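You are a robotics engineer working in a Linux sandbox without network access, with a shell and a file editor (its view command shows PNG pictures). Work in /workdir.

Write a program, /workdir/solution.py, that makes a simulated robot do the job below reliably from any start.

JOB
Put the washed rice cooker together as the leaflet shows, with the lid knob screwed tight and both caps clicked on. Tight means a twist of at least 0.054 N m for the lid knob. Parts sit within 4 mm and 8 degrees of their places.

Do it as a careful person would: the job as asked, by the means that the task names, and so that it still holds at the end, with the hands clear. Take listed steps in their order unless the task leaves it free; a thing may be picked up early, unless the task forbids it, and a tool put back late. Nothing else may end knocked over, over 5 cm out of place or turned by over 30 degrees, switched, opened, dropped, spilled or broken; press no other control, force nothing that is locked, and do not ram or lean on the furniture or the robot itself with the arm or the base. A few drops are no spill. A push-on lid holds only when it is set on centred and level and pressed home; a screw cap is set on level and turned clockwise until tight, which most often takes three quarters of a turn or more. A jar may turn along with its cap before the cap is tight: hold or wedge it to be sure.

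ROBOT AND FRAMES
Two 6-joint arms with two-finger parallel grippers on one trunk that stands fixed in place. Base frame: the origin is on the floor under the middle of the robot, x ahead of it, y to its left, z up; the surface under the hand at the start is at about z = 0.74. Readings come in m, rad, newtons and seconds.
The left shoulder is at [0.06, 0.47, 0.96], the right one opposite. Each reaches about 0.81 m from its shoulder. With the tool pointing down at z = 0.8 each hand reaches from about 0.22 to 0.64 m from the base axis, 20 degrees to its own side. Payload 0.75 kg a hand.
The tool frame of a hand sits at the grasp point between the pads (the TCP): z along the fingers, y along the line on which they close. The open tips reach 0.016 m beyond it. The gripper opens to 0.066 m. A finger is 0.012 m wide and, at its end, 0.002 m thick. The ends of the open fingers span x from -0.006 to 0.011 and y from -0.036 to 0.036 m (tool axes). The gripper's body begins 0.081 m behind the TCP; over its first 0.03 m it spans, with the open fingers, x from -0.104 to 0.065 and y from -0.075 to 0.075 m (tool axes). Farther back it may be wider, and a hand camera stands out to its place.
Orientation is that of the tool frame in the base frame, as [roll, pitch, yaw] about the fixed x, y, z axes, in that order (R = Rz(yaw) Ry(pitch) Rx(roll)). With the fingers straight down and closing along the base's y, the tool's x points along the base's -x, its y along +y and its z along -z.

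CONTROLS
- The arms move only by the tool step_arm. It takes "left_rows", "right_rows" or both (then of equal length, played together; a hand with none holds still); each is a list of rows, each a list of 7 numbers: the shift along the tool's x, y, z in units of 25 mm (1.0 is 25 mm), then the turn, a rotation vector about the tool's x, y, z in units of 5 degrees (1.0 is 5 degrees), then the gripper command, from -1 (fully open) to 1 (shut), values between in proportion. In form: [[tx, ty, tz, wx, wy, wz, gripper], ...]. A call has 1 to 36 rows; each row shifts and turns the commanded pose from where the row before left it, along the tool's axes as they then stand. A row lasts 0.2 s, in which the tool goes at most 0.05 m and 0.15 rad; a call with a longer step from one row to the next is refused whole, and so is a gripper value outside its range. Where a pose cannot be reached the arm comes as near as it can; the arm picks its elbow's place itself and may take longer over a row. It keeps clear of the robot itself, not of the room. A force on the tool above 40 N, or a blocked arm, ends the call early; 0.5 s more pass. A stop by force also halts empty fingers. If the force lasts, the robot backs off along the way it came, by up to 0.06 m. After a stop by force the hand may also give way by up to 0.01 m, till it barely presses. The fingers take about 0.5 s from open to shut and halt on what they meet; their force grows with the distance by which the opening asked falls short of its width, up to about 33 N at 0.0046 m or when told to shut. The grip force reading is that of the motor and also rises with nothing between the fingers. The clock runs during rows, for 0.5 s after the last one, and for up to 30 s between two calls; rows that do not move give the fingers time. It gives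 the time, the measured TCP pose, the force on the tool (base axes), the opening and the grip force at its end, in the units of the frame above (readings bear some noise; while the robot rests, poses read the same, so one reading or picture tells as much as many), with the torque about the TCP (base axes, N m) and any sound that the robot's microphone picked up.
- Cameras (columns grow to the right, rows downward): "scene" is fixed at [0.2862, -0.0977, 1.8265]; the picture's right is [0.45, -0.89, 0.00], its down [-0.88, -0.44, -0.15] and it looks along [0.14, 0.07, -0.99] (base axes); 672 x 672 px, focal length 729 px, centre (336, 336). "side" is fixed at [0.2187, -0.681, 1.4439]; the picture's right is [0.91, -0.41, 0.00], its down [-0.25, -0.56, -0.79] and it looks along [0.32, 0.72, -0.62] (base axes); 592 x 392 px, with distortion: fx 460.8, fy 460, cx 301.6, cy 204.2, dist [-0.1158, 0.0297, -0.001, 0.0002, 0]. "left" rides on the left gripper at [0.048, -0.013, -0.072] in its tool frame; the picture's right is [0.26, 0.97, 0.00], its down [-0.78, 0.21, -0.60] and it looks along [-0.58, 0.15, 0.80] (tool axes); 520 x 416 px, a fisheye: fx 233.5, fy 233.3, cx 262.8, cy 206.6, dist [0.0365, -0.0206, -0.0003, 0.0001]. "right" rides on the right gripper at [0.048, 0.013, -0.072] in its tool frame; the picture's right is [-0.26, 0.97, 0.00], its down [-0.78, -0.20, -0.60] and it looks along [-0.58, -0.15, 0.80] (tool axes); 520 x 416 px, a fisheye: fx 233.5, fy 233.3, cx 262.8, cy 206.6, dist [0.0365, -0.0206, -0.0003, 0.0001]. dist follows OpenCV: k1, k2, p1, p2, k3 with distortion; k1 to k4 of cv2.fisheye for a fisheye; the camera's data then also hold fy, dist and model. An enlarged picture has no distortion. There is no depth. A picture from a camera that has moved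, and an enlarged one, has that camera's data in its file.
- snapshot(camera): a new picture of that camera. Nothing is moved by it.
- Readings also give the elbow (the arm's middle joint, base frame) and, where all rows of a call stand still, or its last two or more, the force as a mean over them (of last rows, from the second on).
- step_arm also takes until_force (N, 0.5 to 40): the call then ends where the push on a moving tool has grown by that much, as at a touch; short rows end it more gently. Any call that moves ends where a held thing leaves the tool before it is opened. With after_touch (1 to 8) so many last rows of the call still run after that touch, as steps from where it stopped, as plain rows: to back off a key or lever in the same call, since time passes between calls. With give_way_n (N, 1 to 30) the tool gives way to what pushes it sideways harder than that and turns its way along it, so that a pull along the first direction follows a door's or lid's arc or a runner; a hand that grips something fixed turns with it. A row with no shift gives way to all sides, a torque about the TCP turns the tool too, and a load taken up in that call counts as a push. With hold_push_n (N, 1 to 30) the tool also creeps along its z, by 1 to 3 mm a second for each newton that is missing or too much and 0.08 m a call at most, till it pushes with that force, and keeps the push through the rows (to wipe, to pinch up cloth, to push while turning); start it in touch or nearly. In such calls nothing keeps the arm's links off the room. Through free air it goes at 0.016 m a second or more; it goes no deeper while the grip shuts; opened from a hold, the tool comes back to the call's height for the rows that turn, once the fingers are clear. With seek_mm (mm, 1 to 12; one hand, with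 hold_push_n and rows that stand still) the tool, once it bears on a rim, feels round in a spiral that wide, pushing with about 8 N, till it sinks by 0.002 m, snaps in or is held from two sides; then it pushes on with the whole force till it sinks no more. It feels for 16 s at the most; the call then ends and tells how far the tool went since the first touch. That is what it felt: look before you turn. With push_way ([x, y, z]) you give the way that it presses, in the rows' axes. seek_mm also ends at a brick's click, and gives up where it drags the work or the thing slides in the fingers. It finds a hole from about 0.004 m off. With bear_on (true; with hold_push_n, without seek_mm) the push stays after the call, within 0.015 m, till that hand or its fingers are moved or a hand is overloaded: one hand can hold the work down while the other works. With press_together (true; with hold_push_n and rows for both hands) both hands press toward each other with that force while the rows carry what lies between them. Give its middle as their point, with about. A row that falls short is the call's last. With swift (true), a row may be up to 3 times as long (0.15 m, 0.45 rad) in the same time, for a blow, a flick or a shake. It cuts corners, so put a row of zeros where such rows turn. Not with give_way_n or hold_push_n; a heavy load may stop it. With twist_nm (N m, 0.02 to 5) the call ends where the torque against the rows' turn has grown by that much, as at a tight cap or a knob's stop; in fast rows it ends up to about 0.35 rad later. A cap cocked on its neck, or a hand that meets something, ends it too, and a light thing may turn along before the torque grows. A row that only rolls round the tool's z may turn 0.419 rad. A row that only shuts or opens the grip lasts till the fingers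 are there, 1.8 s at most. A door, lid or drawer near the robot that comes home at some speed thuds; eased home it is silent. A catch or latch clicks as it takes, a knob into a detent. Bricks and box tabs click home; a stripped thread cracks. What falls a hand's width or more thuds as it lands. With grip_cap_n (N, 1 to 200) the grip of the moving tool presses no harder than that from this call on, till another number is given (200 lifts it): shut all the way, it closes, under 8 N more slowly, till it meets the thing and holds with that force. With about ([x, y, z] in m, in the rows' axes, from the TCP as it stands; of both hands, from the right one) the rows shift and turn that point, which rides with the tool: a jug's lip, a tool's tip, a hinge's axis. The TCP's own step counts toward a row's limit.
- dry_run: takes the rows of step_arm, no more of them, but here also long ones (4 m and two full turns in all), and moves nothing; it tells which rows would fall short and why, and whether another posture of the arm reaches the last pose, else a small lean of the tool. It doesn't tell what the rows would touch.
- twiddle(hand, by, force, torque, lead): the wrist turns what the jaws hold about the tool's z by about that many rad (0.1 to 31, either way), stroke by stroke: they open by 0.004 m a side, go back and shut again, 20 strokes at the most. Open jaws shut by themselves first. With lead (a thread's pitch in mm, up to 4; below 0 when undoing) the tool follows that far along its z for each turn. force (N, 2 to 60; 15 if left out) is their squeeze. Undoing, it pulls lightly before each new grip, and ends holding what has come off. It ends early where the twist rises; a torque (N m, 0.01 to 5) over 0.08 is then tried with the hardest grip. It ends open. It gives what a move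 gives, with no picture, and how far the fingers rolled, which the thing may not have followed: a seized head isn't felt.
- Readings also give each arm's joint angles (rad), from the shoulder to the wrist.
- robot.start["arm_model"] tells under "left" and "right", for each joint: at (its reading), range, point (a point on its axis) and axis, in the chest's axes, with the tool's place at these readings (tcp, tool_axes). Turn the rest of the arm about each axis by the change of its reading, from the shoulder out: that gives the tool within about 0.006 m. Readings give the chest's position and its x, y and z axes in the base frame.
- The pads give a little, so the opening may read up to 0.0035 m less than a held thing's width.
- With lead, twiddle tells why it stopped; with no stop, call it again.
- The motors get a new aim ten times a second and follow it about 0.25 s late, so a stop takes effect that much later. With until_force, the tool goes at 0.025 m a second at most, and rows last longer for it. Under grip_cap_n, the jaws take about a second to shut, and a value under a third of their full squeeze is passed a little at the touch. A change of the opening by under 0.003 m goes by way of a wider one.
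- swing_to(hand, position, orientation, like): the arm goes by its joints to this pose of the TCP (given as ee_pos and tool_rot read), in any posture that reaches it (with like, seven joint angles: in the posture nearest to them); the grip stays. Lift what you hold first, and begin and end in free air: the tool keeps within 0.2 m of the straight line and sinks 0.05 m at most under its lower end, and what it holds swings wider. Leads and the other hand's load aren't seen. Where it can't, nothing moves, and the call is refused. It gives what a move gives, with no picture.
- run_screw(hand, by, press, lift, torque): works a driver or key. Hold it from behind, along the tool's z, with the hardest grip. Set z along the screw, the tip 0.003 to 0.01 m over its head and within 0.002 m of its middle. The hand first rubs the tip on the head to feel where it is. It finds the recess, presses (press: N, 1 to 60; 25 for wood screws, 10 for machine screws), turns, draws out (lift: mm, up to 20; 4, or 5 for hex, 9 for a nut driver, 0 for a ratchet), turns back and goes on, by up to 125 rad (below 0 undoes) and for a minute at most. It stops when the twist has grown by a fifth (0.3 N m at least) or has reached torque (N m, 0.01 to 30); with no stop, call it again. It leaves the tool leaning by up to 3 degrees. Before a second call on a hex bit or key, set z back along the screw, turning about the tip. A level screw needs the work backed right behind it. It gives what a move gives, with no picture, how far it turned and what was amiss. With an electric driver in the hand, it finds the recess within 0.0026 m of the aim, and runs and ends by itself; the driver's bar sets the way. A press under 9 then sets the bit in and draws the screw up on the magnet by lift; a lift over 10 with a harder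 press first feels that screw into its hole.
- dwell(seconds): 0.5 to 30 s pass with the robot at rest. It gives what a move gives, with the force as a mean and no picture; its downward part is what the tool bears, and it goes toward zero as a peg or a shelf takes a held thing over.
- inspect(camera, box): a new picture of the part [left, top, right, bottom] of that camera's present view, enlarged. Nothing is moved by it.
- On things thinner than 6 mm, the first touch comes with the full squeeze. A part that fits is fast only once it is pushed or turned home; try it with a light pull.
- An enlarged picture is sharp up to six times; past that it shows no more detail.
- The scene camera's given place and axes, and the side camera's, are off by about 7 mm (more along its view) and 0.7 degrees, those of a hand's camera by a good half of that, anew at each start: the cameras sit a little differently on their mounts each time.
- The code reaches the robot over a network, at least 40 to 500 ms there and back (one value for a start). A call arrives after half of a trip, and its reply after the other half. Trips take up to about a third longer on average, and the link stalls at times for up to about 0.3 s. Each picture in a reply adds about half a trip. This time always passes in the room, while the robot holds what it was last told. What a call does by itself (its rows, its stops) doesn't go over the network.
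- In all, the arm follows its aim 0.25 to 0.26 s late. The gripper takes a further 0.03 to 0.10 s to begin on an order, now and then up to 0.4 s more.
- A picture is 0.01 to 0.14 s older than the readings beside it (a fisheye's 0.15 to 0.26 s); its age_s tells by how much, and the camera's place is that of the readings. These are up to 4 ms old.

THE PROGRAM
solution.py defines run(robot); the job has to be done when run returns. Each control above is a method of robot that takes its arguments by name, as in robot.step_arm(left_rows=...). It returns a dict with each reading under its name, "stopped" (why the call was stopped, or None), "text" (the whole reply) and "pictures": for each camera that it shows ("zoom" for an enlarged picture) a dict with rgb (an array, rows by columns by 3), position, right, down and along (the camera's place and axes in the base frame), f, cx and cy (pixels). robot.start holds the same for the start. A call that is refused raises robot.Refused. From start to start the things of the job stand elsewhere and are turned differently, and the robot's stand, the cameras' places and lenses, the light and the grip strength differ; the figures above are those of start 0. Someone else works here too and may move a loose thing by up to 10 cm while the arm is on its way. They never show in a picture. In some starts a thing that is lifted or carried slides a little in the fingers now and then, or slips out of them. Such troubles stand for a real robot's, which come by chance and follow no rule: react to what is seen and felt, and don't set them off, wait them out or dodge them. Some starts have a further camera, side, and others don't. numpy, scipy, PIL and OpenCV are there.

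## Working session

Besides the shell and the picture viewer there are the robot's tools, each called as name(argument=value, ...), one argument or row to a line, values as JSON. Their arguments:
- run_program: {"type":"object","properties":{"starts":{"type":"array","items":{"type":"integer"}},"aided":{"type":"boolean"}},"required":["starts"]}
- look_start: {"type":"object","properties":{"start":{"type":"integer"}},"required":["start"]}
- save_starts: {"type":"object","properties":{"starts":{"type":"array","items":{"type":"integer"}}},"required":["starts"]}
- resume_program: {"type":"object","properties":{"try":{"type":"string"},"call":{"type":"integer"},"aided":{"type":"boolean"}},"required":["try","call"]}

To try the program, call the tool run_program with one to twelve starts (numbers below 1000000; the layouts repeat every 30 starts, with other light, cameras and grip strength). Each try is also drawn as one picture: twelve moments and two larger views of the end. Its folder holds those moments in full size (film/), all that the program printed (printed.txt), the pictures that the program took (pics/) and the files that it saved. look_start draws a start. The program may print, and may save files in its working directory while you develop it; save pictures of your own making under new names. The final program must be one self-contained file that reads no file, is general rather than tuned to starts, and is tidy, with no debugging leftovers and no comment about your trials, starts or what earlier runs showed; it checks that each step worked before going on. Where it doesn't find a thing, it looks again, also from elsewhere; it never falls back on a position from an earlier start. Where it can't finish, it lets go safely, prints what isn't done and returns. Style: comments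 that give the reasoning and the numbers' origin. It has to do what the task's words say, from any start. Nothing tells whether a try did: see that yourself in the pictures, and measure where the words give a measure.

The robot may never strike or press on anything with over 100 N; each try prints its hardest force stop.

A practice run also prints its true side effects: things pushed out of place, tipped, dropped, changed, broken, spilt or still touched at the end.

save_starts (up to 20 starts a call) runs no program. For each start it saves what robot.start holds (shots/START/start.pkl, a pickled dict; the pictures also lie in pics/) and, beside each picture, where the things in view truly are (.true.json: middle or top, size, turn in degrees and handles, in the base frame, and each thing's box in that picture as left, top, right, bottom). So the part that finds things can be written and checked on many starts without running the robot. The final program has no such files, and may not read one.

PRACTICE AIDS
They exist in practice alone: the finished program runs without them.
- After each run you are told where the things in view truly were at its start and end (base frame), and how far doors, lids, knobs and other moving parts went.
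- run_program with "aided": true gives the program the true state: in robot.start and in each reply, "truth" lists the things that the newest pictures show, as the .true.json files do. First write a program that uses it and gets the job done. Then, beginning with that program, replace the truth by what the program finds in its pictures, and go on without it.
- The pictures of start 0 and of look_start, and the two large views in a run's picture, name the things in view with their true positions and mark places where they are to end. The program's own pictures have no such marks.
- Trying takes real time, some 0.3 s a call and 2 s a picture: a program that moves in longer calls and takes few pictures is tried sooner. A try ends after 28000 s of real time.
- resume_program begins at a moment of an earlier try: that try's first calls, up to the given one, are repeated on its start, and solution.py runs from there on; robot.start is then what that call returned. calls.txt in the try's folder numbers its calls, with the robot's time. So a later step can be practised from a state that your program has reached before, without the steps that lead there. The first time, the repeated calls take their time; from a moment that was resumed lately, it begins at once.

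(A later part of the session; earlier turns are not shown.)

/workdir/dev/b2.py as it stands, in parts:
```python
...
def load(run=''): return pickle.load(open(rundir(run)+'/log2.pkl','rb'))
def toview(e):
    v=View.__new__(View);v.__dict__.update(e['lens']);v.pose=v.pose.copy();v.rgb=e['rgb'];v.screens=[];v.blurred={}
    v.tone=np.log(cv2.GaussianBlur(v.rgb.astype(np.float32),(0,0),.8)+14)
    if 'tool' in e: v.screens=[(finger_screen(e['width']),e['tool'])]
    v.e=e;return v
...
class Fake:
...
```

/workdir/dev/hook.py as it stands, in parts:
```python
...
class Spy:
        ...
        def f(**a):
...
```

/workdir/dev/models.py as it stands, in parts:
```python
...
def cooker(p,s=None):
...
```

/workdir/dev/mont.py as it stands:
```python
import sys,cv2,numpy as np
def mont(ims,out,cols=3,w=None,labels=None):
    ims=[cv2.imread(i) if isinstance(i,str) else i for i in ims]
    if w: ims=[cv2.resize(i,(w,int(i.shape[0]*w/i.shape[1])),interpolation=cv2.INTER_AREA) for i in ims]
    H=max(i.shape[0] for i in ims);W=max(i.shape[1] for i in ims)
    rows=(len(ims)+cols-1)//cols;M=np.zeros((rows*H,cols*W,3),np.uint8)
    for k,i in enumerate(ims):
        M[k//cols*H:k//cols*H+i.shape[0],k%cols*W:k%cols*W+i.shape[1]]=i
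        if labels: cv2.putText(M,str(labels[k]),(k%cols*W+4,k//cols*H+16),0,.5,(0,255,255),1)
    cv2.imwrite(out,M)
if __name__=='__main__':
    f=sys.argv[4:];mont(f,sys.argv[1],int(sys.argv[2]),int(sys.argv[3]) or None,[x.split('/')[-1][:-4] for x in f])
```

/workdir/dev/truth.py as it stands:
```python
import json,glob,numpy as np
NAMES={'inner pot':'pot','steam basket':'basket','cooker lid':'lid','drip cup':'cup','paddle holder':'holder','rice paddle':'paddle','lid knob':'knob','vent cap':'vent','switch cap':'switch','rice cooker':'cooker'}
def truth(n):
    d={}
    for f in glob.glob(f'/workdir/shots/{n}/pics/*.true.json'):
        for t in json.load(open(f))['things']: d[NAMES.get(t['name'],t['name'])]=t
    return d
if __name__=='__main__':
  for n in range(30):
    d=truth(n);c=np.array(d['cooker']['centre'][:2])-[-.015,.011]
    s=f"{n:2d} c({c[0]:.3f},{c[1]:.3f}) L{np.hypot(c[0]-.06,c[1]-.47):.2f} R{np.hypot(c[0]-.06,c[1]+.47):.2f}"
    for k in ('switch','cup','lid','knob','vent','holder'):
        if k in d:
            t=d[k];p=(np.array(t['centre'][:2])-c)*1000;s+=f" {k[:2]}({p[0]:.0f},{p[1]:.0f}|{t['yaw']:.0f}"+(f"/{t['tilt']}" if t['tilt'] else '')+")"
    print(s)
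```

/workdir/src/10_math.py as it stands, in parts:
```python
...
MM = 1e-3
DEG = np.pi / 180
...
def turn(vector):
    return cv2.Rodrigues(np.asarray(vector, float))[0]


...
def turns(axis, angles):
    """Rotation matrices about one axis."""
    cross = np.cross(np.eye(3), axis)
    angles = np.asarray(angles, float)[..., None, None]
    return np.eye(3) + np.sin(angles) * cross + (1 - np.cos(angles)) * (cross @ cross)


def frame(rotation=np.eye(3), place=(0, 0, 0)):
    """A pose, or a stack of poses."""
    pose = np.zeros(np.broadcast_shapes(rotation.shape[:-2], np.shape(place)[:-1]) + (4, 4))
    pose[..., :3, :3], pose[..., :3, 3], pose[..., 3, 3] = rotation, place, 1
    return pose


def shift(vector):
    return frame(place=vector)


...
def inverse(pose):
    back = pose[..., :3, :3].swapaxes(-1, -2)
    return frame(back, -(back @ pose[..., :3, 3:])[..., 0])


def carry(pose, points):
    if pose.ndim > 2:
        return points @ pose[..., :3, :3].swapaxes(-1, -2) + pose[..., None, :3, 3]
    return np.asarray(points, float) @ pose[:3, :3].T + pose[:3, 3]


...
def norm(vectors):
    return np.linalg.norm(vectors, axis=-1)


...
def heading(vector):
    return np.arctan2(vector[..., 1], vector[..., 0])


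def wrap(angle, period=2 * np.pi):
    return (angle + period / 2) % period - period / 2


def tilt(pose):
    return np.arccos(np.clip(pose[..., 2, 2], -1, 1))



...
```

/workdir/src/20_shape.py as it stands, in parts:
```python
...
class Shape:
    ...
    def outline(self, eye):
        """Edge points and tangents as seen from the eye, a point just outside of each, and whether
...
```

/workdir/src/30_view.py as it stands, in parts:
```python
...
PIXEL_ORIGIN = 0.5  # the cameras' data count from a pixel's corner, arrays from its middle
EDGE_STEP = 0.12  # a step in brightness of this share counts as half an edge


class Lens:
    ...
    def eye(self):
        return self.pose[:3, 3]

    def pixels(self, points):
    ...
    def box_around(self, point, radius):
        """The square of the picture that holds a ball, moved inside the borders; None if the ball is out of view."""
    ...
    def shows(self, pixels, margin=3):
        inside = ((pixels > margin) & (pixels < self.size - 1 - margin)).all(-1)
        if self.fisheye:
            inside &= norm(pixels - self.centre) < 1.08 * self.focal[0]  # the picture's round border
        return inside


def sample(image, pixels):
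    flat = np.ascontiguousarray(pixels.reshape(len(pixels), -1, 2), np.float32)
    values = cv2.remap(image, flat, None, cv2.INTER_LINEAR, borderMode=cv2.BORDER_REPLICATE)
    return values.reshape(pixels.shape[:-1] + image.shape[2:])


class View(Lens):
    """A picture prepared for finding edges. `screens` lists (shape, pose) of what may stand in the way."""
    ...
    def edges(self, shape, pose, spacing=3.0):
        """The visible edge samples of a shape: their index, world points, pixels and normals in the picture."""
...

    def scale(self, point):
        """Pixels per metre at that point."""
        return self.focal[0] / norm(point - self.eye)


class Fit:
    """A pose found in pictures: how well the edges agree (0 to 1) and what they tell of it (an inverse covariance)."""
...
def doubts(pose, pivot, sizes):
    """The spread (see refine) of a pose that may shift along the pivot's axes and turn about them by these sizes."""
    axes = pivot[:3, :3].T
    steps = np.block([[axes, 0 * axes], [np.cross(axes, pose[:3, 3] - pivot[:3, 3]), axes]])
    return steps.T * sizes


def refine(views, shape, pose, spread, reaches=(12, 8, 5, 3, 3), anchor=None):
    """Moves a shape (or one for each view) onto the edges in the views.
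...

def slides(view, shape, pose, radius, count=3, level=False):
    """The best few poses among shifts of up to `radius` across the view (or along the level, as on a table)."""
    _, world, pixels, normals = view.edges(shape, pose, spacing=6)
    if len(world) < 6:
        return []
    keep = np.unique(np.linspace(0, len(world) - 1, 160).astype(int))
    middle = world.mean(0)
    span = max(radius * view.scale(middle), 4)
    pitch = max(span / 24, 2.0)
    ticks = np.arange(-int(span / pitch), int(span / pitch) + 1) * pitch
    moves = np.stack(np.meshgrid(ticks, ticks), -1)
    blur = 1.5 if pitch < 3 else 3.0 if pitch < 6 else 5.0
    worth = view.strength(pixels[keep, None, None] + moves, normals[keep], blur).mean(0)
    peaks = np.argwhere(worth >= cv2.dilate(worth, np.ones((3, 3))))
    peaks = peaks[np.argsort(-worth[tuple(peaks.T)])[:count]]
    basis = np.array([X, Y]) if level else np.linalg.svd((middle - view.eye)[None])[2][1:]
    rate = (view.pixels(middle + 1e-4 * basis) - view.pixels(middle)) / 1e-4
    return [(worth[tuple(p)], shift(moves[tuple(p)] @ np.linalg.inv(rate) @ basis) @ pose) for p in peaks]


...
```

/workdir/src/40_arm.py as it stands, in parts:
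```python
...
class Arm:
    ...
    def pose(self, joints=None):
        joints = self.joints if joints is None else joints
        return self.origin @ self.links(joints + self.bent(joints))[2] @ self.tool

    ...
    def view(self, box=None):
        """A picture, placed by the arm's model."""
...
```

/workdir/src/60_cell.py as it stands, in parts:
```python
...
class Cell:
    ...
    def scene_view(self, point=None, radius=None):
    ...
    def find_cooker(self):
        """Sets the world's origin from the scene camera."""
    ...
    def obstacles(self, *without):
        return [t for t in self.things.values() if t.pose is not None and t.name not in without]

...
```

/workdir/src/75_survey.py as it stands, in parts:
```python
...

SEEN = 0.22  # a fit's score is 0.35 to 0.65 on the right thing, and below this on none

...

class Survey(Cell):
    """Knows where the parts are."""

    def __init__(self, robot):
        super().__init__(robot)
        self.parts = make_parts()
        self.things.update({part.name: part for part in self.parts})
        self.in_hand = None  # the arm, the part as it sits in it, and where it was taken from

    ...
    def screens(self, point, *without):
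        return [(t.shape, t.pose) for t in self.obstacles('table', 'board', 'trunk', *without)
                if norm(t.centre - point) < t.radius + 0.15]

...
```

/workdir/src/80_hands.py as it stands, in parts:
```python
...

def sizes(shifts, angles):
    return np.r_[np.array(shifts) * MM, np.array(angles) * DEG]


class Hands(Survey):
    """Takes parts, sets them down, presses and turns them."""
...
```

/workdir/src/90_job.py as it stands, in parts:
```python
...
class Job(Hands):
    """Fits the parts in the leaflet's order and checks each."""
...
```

View /workdir/v/a.png

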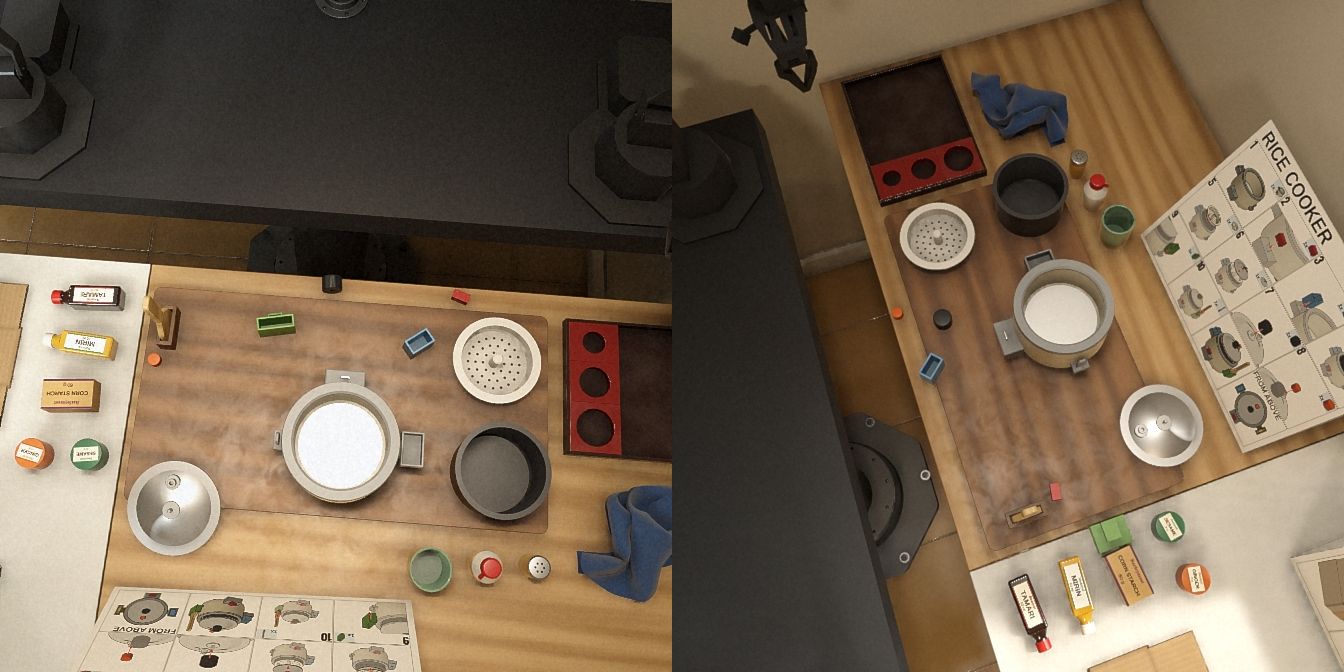

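```bash
cd /workdir && cat > /tmp/a.py <<'EOF'
exec(open('/workdir/dev/b2.py').read())
ims=[];lab=[]
for tag in ('paddle','lid','lid knob','switch cap'):
  for n in (30,33,35,37,39,41):
    e=[e for e in load(f'026_start{n}') if e['kind']=='view' and e['tag']==tag][0];im=e['rgb'][:,:,::-1]
    if tag in('lid knob','switch cap'): im=im[186:486,186:486]
    ims.append(im);lab.append(n)
mont(ims,'/workdir/v/a.png',6,230,lab)
EOF
python3 /tmp/a.py
```

```text
(no output)
```

View /workdir/v/a.png

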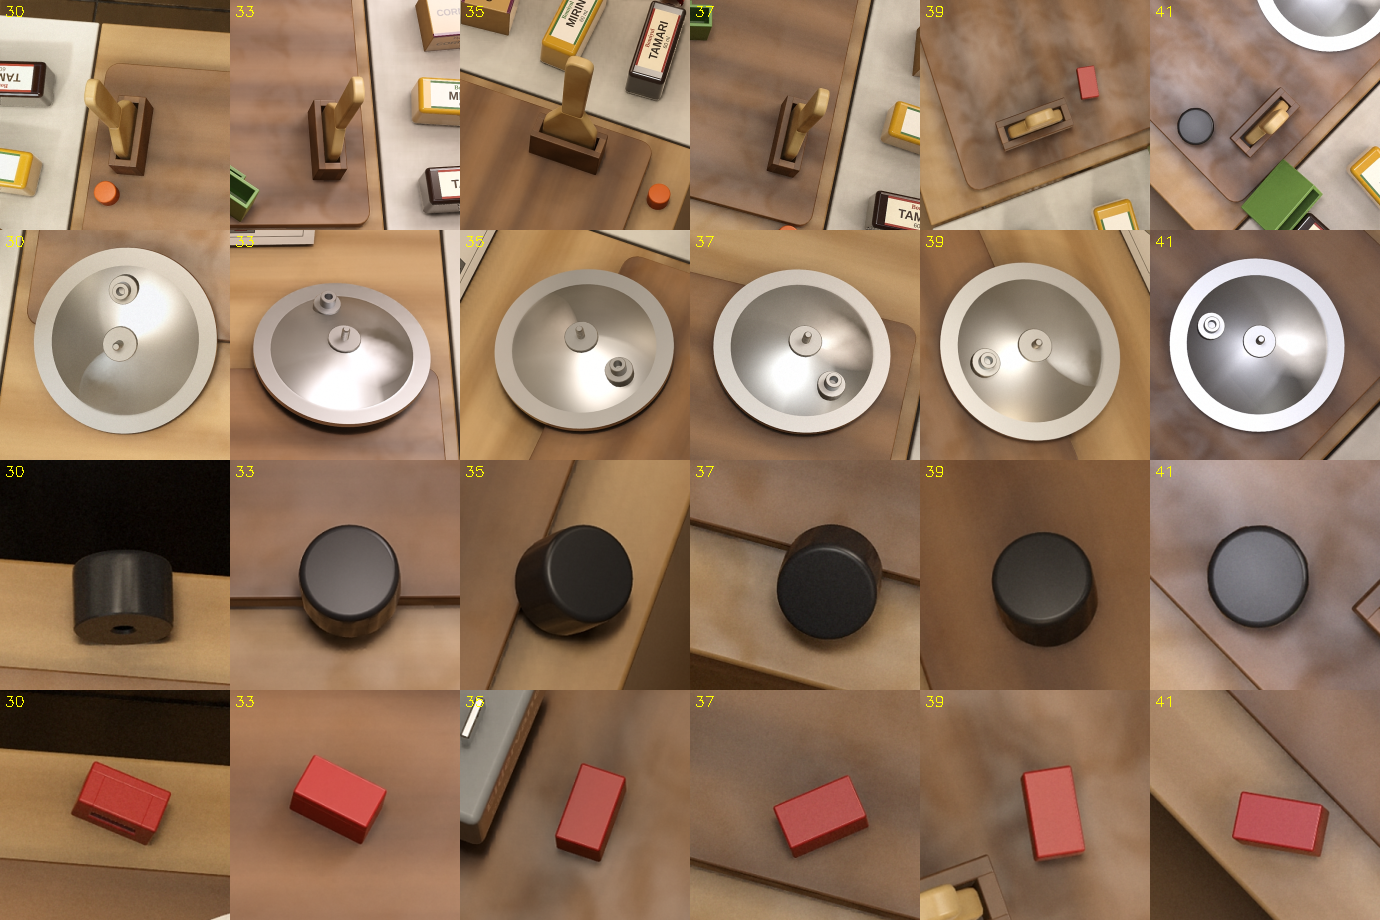

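```bash
cd /workdir && cat > dev/sv.py <<'EOF'
exec(open('/workdir/dev/b2.py').read())
from truth import truth
LONG={'pot':'inner pot','basket':'steam basket','lid':'lid','cup':'drip cup','holder':'paddle holder','paddle':'paddle','knob':'lid knob','vent':'vent cap','switch':'switch cap'}
SHORT={v:k for k,v in LONG.items()}
def blow(v,box):
    k=672/(box[2]-box[0]);w=toview(dict(rgb=cv2.resize(v.rgb[box[1]:box[3],box[0]:box[2]],(672,672),interpolation=cv2.INTER_CUBIC),lens=dict(size=np.array([672,672]),focal=v.focal*k,centre=(v.centre+.5-box[:2])*k-.5,fisheye=False,dist=v.dist,pose=v.pose)))
    return w
def offline(n):
    """Job with a scene camera that replays saved pictures."""
    real=glob.glob(f'/workdir/runs/026_start{n}')
    st=pickle.load(open((real[0] if real else f'/workdir/shots/{n}')+'/start.pkl','rb'));c=Job(Fake(st))
    given=c.scene_given
    vs=[toview(e) for e in load(f'026_start{n}') if e['kind']=='view'] if real else [View(st['pictures']['scene'])]
    fix=[np.eye(4)]*2+[given@inverse(vs[2].pose) if real else 0]*9
    if real:
        d=pickle.load(open(real[0]+'/cal.pkl','rb'));f=inverse(d['objs'][0]['scene_fix'])
        for v in vs[2:]: v.pose=f@v.pose
    raw=[v.pose.copy() for v in vs];c.shots=0
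    def sv(point=None,radius=None):
        for v,p in zip(vs,raw): v.pose=c.scene_fix@p;v.screens=[]
        if point is None: return copy.copy(vs[0])
        c.shots+=1;box=c.scene_lens.box_around(np.asarray(point,float),radius)
        if box is None: return None
        ok=[v for v in vs[1:] if norm(v.pixels(point)-336)<336-min(radius*.7,.075)*v.scale(point) and v.scale(point)*radius>150]
        return copy.copy(max(ok,key=lambda v:v.focal[0]-norm(v.pixels(point)-336))) if ok else blow(vs[0],box)
    c.scene_view=sv;c.park=lambda a:None
    c.cookerfit=c.find_cooker();c.things.pop('unknown')
    d=truth(n%30);ck=np.r_[np.array(d['cooker']['centre'][:2])-[-.015,.011],.75]
    c.true={p.name:(np.array(d[SHORT[p.name]]['centre'])-ck,d[SHORT[p.name]]['yaw'],d[SHORT[p.name]]['tilt']) for p in c.parts}
    return c
EOF
cat > /tmp/a.py <<'EOF'
exec(open('/workdir/dev/sv.py').read())
np.set_printoptions(precision=2)
res={}
for n in list(range(30,40))+[41,43]+list(range(0,30,2)):
    c=offline(n);v=c.scene_view();mix=lambda t:np.stack([t[...,0]-t[...,1],t[...,1]-t[...,2],t[...,1]],-1)
    ring=turns(Z,np.arange(36)*10*DEG)@X*.073+Z*.105;ref=np.median(mix(sample(v.tone,v.pixels(ring))),0)
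    res.setdefault('ref',[]).append(ref)
    if c.cookerfit.score<.3: print(n,'cooker',c.cookerfit.score);continue
    for p in c.parts:
        ctr=c.true[p.name][0];r={'lid':.06,'steam basket':.06,'inner pot':.04}.get(p.name,.004)
        pts=ctr+turns(Z,np.arange(12)*30*DEG)@X*r+Z*{'lid':-.009,'steam basket':.009,'paddle':.04}.get(p.name,0.003)
        if p.name=='paddle': pts=ctr+np.linspace(-1,1,9)[:,None]*[.003,0,.06]
        res.setdefault(p.name,[]).append(np.median(mix(sample(v.tone,v.pixels(pts))),0)-ref)
    for k,pts in dict(board=[(x,y,0) for x in(-.2,-.1,0) for y in(-.2,-.1,.1)],table=[(.13,y,-.01) for y in(-.2,-.1,0,.05)],stand=[(-.16+x,-.276+y,.032) for x in(-.027,.027) for y in(-.005,0,.005)]).items():
        res.setdefault(k,[]).append(np.median(mix(sample(v.tone,v.pixels(np.array(pts)))),0)-ref)
for k,r in res.items(): print('%-14s'%k,np.percentile(r,4,axis=0),np.median(r,0),np.percentile(r,96,axis=0))
EOF
time python3 /tmp/a.py
```

```text
4 cooker 0.29320849987681485
6 cooker 0.2903899786862055
12 cooker 0.28668458856345297
14 cooker 0.15804910957682297
ref            [-0.02 -0.02  4.4 ] [0.04 0.05 5.13] [0.09 0.09 5.33]
switch cap     [ 0.52  0.01 -1.56] [ 0.67  0.03 -0.62] [ 1.3   0.12 -0.36]
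drip cup       [-0.25 -0.2  -0.69] [-0.15 -0.13 -0.39] [-0.01  0.   -0.05]
inner pot      [ 0.01 -0.02 -1.14] [ 0.02  0.   -0.9 ] [ 0.04  0.03 -0.68]
steam basket   [-0.    0.01 -0.47] [0.01 0.02 0.18] [0.03 0.04 0.26]
lid            [-0.02 -0.04 -0.06] [ 0.01 -0.    0.15] [0.02 0.04 0.36]
lid knob       [ 0.01 -0.01 -1.39] [ 0.02  0.01 -0.63] [ 0.05  0.02 -0.33]
vent cap       [ 0.35  0.23 -1.15] [ 0.53  0.39 -0.33] [ 0.74  0.82 -0.21]
paddle holder  [-0.31  0.15 -1.26] [-0.22  0.45 -0.72] [-0.09  0.7  -0.2 ]
paddle         [ 0.02  0.04 -1.14] [ 0.27  0.48 -0.72] [ 0.3   0.53 -0.01]
board          [ 0.12  0.08 -0.52] [ 0.18  0.15 -0.4 ] [ 0.22  0.19 -0.33]
table          [ 0.11  0.17 -0.24] [ 0.2   0.3  -0.16] [ 0.23  0.35 -0.07]
stand          [-0.01 -0.   -0.96] [ 0.19  0.19 -0.47] [ 0.25  0.26 -0.26]
real	1m40.976s
user	1m40.149s
sys	0m0.926s
```

```bash
cd /workdir && python3 - <<'EOF'
p='src/30_view.py';s=open(p).read()
s=s.replace('def slides(view, shape, pose, radius, count=3, level=False):','def slides(view, shape, pose, radius, count=3, level=False, steps=24):')
s=s.replace('pitch = max(span / 24, 2.0)','pitch = max(span / steps, 2.0)')
s=s.replace('''    def scale(self, point):
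        """Pixels per metre at that point."""''','''    def coloured(self, colour, white):
        """The pixels within ranges of red to green, green to blue and brightness (logarithms), against a white."""
        low, high = np.transpose(colour) + white
        return cv2.inRange(self.tone @ HUES, low, high).astype(np.float32) / 255

    def cover(self, thing, pose):
        """The pixels within a thing's outline."""
        corners = cv2.convexHull(np.clip(self.pixels(carry(pose, thing.shape.skin)), -5e3, 5e3).astype(np.int32))
        return cv2.fillConvexPoly(np.zeros(self.rgb.shape[:2], np.float32), corners, 1.0)

    def scale(self, point):
        """Pixels per metre at that point."""''')
s=s.replace("EDGE_STEP = 0.12  # a step in brightness of this share counts as half an edge\n","EDGE_STEP = 0.12  # a step in brightness of this share counts as half an edge\nHUES = np.array([[1, 0, 0], [-1, 1, 1], [0, -1, 0]], np.float32)\n")
open(p,'w').write(s)
EOF
cat > src/74_find.py <<'EOF'


# ---------------------------------------------------------------- finding a part in a picture

SEEN, SURE = 0.22, 0.36  # a fit's score is 0.35 to 0.65 on the right thing, and below 0.22 on none
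# Ranges of colour (see View.coloured) against the cooker's grey rim. The wood is at about 0.2, 0.15 to 0.3 and -0.3.
GREY, ANY = [(-0.07, 0.09), (-0.08, 0.08)], (-9, 9)
COLOURS = {'switch cap': [(0.4, 9), (-0.15, 0.22), ANY], 'drip cup': [(-9, -0.06), (-9, -0.04), ANY],
           'inner pot': GREY + [(-9, -0.4)], 'steam basket': GREY + [(-0.4, 9)], 'lid': GREY + [ANY],
           'lid knob': GREY + [(-9, -0.2)], 'vent cap': [(0.36, 1.2), (0.24, 9), (-1.2, 9)],
           'paddle holder': [(-9, -0.06), (0.15, 9), ANY], 'paddle': [(0.15, 0.36), (0.39, 0.75), (-1.1, 9)]}
BOARD = np.array([[-230, -310], [100, 310]]) * MM


def sizes(shifts, angles):
    return np.r_[np.array(shifts) * MM, np.array(angles) * DEG]


def raised(pose, height):
    return shift(Z * height) @ pose


def upright(pose, height):
    """The pose without its tilt, with the point at that height on its axis kept in place."""
    return frame(turns(Z, heading(pose[:3, 0])), carry(pose, Z * height) - Z * height)


def off_board(points):
    """How far beyond each of the board's four edges the points are."""
    return np.concatenate([BOARD[0] - points[..., :2], points[..., :2] - BOARD[1]], -1)


def white_of(view, cooker):
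    pixels = view.pixels(carry(cooker.pose, turns(Z, np.arange(36) * 10 * DEG) @ X * 0.073 + Z * 0.105))
    pixels = pixels[view.shows(pixels)]
    return np.median(sample(view.tone, pixels) @ HUES, 0) if len(pixels) > 8 else np.array([0.04, 0.05, 5.1])


def spots(view, part, white, others, count=5):
    """The likeliest places for a part: patches of its colour and size, rather on the board and not on other things."""
    cell = 2 * MM
    grid = np.stack(np.meshgrid(np.arange(-0.38, 0.26, cell), np.arange(-0.48, 0.48, cell), 0.6 * part.high[2]), -1)[:, :, 0]
    pixels = view.pixels(grid)
    extent = (part.high - part.low)[:2]
    ticks = np.arange(-45, 46) * cell
    away = np.hypot(ticks, ticks[:, None])
    disc, ring = away < np.sqrt(extent.prod()) / 2, abs(away - extent.max() / 2 - 0.009) < 0.006
    taken = np.max([view.cover(thing, thing.pose) for thing in others], 0)
    shown = sample(view.coloured(COLOURS[part.name], white) * (1 - 0.6 * taken), pixels) * view.shows(pixels)
    worth = cv2.filter2D(shown, -1, disc / disc.sum() - 0.6 * ring / ring.sum())
    worth *= np.exp(-np.maximum(off_board(grid).max(-1) - 0.02, 0) / 0.08)
    found = []
    while len(found) < count and worth.max() > 0.04:
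        found.append(grid[np.unravel_index(worth.argmax(), worth.shape)])
        worth[norm(grid - found[-1]) < min(part.radius, 0.04) + 0.008] = 0
    return found


def lying(part, eye, spot, level):
    """The ways in which a part may lie with its middle on the line of sight to a spot, and their doubts (see refine).

    It may be on any of its sides, and near the board's edge it may lean over it. `level` is the height of what
    else may carry it there.
    """
    points = np.vstack([part.shape.skin, part.shape.edges[:, :3]]) - part.middle
    beyond = off_board(spot)
    outward = np.array([-X, -Y, X, Y])[beyond.argmax()]
    leans = [0] + [6, 12, 19, 26, 33, 41, 50][:2 if part.radius > 0.06 else 7] * (abs(beyond.max()) < part.radius and not level)
    for rest, lean in itertools.product(part.rests, leans):
        count = 1 if part.name == 'lid' else 24 // part.order if abs(rest[2, 2]) > 0.9 else 24
        for rotation in turn(np.cross(Z, outward) * lean * DEG) @ turns(Z, np.arange(count) * 15 * DEG) @ rest:
            turned, middle = points @ rotation.T, spot
            for _ in range(2):
                floor = level or np.where(off_board(turned + middle).max(1) < 0, 0, -0.01)
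                middle = eye + (spot - eye) * ((floor - turned[:, 2]).max() - eye[2]) / (spot - eye)[2]
            pose = frame(rotation, middle - rotation @ part.middle)
            slack = [15, 15] if level else [0.7, 5] if lean else [0.3, 0.3]
            yield pose, doubts(pose, frame(turns(Z, heading(outward)), middle), sizes([4, 4, 0.2 * slack[1]], slack + [8]))


def match(view, part, guesses, white, radius):
    """The best of some guesses at a part's pose, by its edges and by how well it covers the patch of its colour."""
    starts = [(worth, pose, spread) for guess, spread in guesses for worth, pose in
              slides(view, part.shape, guess, radius, 1, level=True, steps=5 if len(guesses) > 30 else 16)]
    colour = view.coloured(COLOURS[part.name], white)
    best = Fit(None, 0.0, None, 0)
    best.worth = 0.0
    for _, pose, spread in sorted(starts, key=lambda s: -s[0])[:16]:
        fit = refine([view], part.shape, pose, spread, (20, 14, 9, 6, 4, 3))
        cover = view.cover(part, fit.pose)
        rim = cv2.dilate(cover, np.ones((15, 15))) - cover
        fit.filled = (colour * cover).sum() / (cover.sum() + 1)
        fit.spilt = (colour * rim).sum() / (rim.sum() + 1)
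        fit.worth = fit.score + 0.2 * (fit.filled - fit.spilt - 1) + 0.02 * (tilt(fit.pose) < 2 * DEG)
        best = max(best, fit, key=lambda f: f.worth)
    return best
EOF
python3 - <<'EOF'
p='/workdir/src/75_survey.py';s=open(p).read()
a=s.index("SEEN = 0.22");b=s.index("class Survey")
s=s[:a]+s[b:]
open(p,'w').write(s)
p='/workdir/src/80_hands.py';s=open(p).read()
s=s.replace('''def sizes(shifts, angles):
    return np.r_[np.array(shifts) * MM, np.array(angles) * DEG]


''','')
open(p,'w').write(s)
EOF
cat > /tmp/a.py <<'EOF'
exec(open('/workdir/dev/sv.py').read())
for n in [int(a) for a in sys.argv[1:]]:
    c=offline(n);v=c.scene_view();w=white_of(v,c.things['cooker'])
    for name in ('inner pot','steam basket','lid','paddle holder','drip cup','lid knob','switch cap','vent cap'):
        p=c.things[name];t0=time.time();ctr,yaw,tl=c.true[name];out=''
        ss=spots(v,p,w,c.obstacles('board','table','trunk'))
        rank=[k for k,s in enumerate(ss) if norm(v.pixels(s)-v.pixels(ctr))<20]
        for k,s in enumerate(ss[:2]):
            z=c.scene_view(s,max(.083,p.radius+.03));z.screens=c.screens(s)
            f=match(z,p,list(lying(p,z.eye,s,0)),w,.25*p.radius+.003)
            if f.pose is None: out+=' | none';continue
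            if rank and k==rank[0]: p.pose=f.pose;out+=' | *%.2f %.2f fill %.2f %.2f'%(f.worth,f.score,f.filled,f.spilt)+f' d{(p.centre-ctr)*1e3} tilt {tilt(f.pose)/DEG:.0f}/{tl:.0f} yaw {wrap(heading(f.pose[:3,0])/DEG-90-yaw,360/p.order if p.order<3 and name!="lid" else 1e-3):.0f}'
            else: out+=' | %.2f'%f.worth
        print(n,name[-6:],rank,out,'%.0fs'%(time.time()-t0),flush=True)
EOF
(python3 /tmp/a.py 30 31 32 > /tmp/o1.txt 2>&1 &); python3 /tmp/a.py 33 35 39 > /tmp/o2.txt 2>&1; sleep 15; cat /tmp/o1.txt /tmp/o2.txt
```

```text
Traceback (most recent call last):
  File "/tmp/a.py", line 10, in <module>
    f=match(z,p,list(lying(p,z.eye,s,0)),w,.25*p.radius+.003)
                ~~~~^^^^^^^^^^^^^^^^^^^^
  File "/workdir/src/74_find.py", line 68, in lying
    leans = [0] + [6, 12, 19, 26, 33, 41, 50][:2 if part.radius > 0.06 else 7] * (abs(beyond.max()) < part.radius and not level)
                  ~~~~~~~~~~~~~~~~~~~~~~~~~~~~~~~~~~~~~~~~~~~~~~~~~~~~~~~~~~~~~^~~~~~~~~~~~~~~~~~~~~~~~~~~~~~~~~~~~~~~~~~~~~~~~~
TypeError: can't multiply sequence by non-int of type 'numpy.bool'
Traceback (most recent call last):
  File "/tmp/a.py", line 10, in <module>
    f=match(z,p,list(lying(p,z.eye,s,0)),w,.25*p.radius+.003)
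                ~~~~^^^^^^^^^^^^^^^^^^^^
  File "/workdir/src/74_find.py", line 68, in lying
    leans = [0] + [6, 12, 19, 26, 33, 41, 50][:2 if part.radius > 0.06 else 7] * (abs(beyond.max()) < part.radius and not level)
                  ~~~~~~~~~~~~~~~~~~~~~~~~~~~~~~~~~~~~~~~~~~~~~~~~~~~~~~~~~~~~~^~~~~~~~~~~~~~~~~~~~~~~~~~~~~~~~~~~~~~~~~~~~~~~~~
TypeError: can't multiply sequence by non-int of type 'numpy.bool'
```

```bash
cd /workdir && python3 - <<'EOF'
p='/workdir/src/74_find.py';s=open(p).read()
s=s.replace("""    leans = [0] + [6, 12, 19, 26, 33, 41, 50][:2 if part.radius > 0.06 else 7] * (abs(beyond.max()) < part.radius and not level)
""","""    leans = [0]
    if abs(beyond.max()) < part.radius and not level:
        leans += [6, 12] if part.radius > 0.06 else [12, 19, 26, 33, 41, 50]
""")
open(p,'w').write(s)
EOF
(python3 /tmp/a.py 30 31 32 > /tmp/o1.txt 2>&1 &); python3 /tmp/a.py 33 35 39 > /tmp/o2.txt 2>&1; sleep 15; cat /tmp/o1.txt /tmp/o2.txt
```

```text
30 er pot [0]  | *0.41 0.43 fill 0.95 0.14 d[ 0.  -0.5  0. ] tilt 0/0 yaw 0 | none 0s
30 basket [0]  | *0.44 0.48 fill 0.94 0.22 d[-0.3  0.1  0. ] tilt 0/0 yaw 0 | 0.21 0s
30 lid [0]  | *0.39 0.45 fill 0.93 0.24 d[-1.1  0.6  0.4] tilt 12/11 yaw 0 | none 0s
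30 holder [0]  | *0.50 0.56 fill 0.63 0.00 d[-0.4  0.1 -0. ] tilt 1/0 yaw -0 | none 2s
30 ip cup [0]  | *0.51 0.57 fill 0.69 0.00 d[-0.2  0.2  0. ] tilt 180/0 yaw 0 | 0.11 1s
30 d knob [0]  | *0.41 0.51 fill 0.53 0.00 d[0.1 0.8 1. ] tilt 90/90 yaw -0 | none 1s
30 ch cap [0]  | *0.65 0.71 fill 0.71 0.00 d[-1.   0.8 -0.5] tilt 90/90 yaw 20 | 0.14 1s
30 nt cap [0]  | *0.58 0.60 fill 0.83 0.02 d[-0.9  0.5 -0. ] tilt 0/0 yaw 0 | 0.03 1s
31 er pot [0]  | *0.38 0.40 fill 0.89 0.08 d[-0.1 -0.2  0. ] tilt 0/0 yaw 0 | 0.02 0s
31 basket [0]  | *0.47 0.51 fill 0.94 0.24 d[ 0.2 -0.3  0. ] tilt 0/0 yaw 0 | 0.29 0s
31 lid [0]  | *0.47 0.49 fill 0.99 0.17 d[ 0.1  0.4 -0. ] tilt 0/0 yaw -0 | none 0s
31 holder [0]  | *0.52 0.57 fill 0.67 0.00 d[-0.2  0.9 -0. ] tilt 0/0 yaw 0 | 0.03 5s
31 ip cup [0]  | *0.65 0.68 fill 0.86 0.00 d[ 0.3 -0.2 -0. ] tilt 180/0 yaw -0 | 0.05 2s
31 d knob [0]  | *0.56 0.62 fill 0.70 0.00 d[-0.  -0.   0.9] tilt 25/24 yaw 0 | 0.12 1s
31 ch cap [0]  | *0.63 0.65 fill 0.92 0.00 d[ 0.1 -0.5  0.9] tilt 40/37 yaw -14 | 0.05 2s
31 nt cap [0]  | *0.68 0.69 fill 0.88 0.04 d[ 0.3  0.2 -0. ] tilt 0/0 yaw -0 | 0.08 1s
32 er pot [0]  | *0.39 0.41 fill 0.91 0.10 d[-0.1 -0.4  0. ] tilt 0/0 yaw 0 | none 0s
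32 basket [0]  | *0.48 0.53 fill 0.98 0.32 d[ 0.3 -0.4  0. ] tilt 0/0 yaw 0 | 0.33 0s
32 lid [0]  | *0.47 0.50 fill 0.90 0.13 d[ 0.3  0.4 -0. ] tilt 0/0 yaw 0 | 0.11 0s
32 holder [0]  | *0.53 0.59 fill 0.62 0.00 d[ 0.  -0.2 -0. ] tilt 0/0 yaw 0 | 0.06 5s
32 ip cup [0]  | *0.63 0.69 fill 0.67 0.00 d[ 0.4  0.2 -0. ] tilt 180/0 yaw -0 | 0.08 1s
32 d knob [0]  | *0.52 0.61 fill 0.58 0.00 d[0.7 1.3 1.2] tilt 26/26 yaw 0 | 0.01 1s
32 ch cap [0]  | *0.74 0.78 fill 0.89 0.07 d[ 0.1 -0.2  0.5] tilt 90/0 yaw -85 | 0.16 1s
32 nt cap [0]  | *0.61 0.65 fill 0.75 0.03 d[ 0.5  0.3 -0. ] tilt 0/0 yaw -0 | 0.05 1s
33 er pot [0, 1]  | *0.44 0.46 fill 0.81 0.03 d[-3.3 -1.3  5.9] tilt 1/0 yaw -0 | 0.05 0s
33 basket [0]  | *0.48 0.50 fill 0.95 0.18 d[ 0.1 -0.4  0. ] tilt 0/0 yaw -0 | 0.31 0s
33 lid [0]  | *0.44 0.48 fill 0.90 0.11 d[ 0.6  0.5 -1.5] tilt 10/10 yaw -0 | none 0s
33 holder [0]  | *0.57 0.63 fill 0.59 0.00 d[ 0.8  0.1 -0. ] tilt 0/0 yaw -0 | 0.06 4s
33 ip cup [0]  | *0.62 0.69 fill 0.66 0.00 d[ 0.3 -0.3 -0. ] tilt 180/0 yaw -0 | 0.07 1s
33 d knob [0]  | *0.43 0.48 fill 0.76 0.00 d[-0.2 -0.3  0. ] tilt 180/0 yaw -0 | 0.09 1s
33 ch cap [0]  | *0.70 0.74 fill 0.69 0.00 d[0.3 0.4 0.3] tilt 0/0 yaw 1 | 0.17 1s
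33 nt cap [0]  | *0.60 0.62 fill 0.81 0.02 d[ 0.6 -0.1 -0. ] tilt 0/0 yaw -0 | 0.06 1s
35 er pot [0]  | *0.41 0.42 fill 0.93 0.06 d[-1.3 -0.1  4.3] tilt 0/0 yaw 0 | none 0s
35 basket [0]  | *0.54 0.58 fill 0.98 0.31 d[ 0.3 -0.4  0. ] tilt 0/0 yaw 0 | 0.32 0s
35 lid [0]  | *0.46 0.48 fill 0.89 0.11 d[ 0.2  0.3 -0.3] tilt 0/0 yaw -0 | none 0s
35 holder [0]  | *0.48 0.55 fill 0.54 0.00 d[ 0.6 -0.5 -0. ] tilt 0/0 yaw -0 | 0.13 5s
35 ip cup [0]  | *0.58 0.64 fill 0.58 0.00 d[ 0.3  0.3 -0. ] tilt 0/0 yaw -0 | 0.06 1s
35 d knob [0]  | *0.54 0.62 fill 0.62 0.00 d[0.6 0.5 1.9] tilt 22/23 yaw -0 | 0.19 1s
35 ch cap [0]  | *0.75 0.77 fill 0.79 0.00 d[ 0.4 -0.1  0.3] tilt 0/0 yaw 0 | 0.09 1s
35 nt cap [0]  | *0.57 0.61 fill 0.73 0.02 d[ 0.6  0.2 -0. ] tilt 0/0 yaw -0 | 0.02 1s
39 er pot [0, 1]  | *0.36 0.39 fill 0.77 0.05 d[-0.3 -0.5  0. ] tilt 0/0 yaw 0 | 0.19 0s
39 basket [1]  | 0.24 | *0.46 0.49 fill 0.89 0.14 d[ 0.1 -0.3  0. ] tilt 0/0 yaw -0 0s
39 lid [0]  | *0.40 0.44 fill 0.93 0.22 d[ 0.2  0.5 -0.3] tilt 0/0 yaw -0 | none 0s
39 holder [0]  | *0.55 0.57 fill 0.95 0.02 d[ 0.4  0.9 -0. ] tilt 90/90 yaw -153 | 0.03 5s
39 ip cup [0]  | *0.61 0.67 fill 0.70 0.00 d[ 0.4 -0.1 -0. ] tilt 180/0 yaw 0 | 0.01 2s
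39 d knob [0]  | *0.53 0.57 fill 0.70 0.00 d[0.3 0.  0. ] tilt 0/0 yaw 0 | 0.03 1s
39 ch cap [0]  | *0.67 0.68 fill 0.90 0.02 d[0.6 0.7 0.3] tilt 0/0 yaw 0 | 0.03 1s
39 nt cap [0]  | *0.60 0.59 fill 0.98 0.04 d[ 0.4 -0.2 -0. ] tilt 0/0 yaw 0 | 0.03 1s
```

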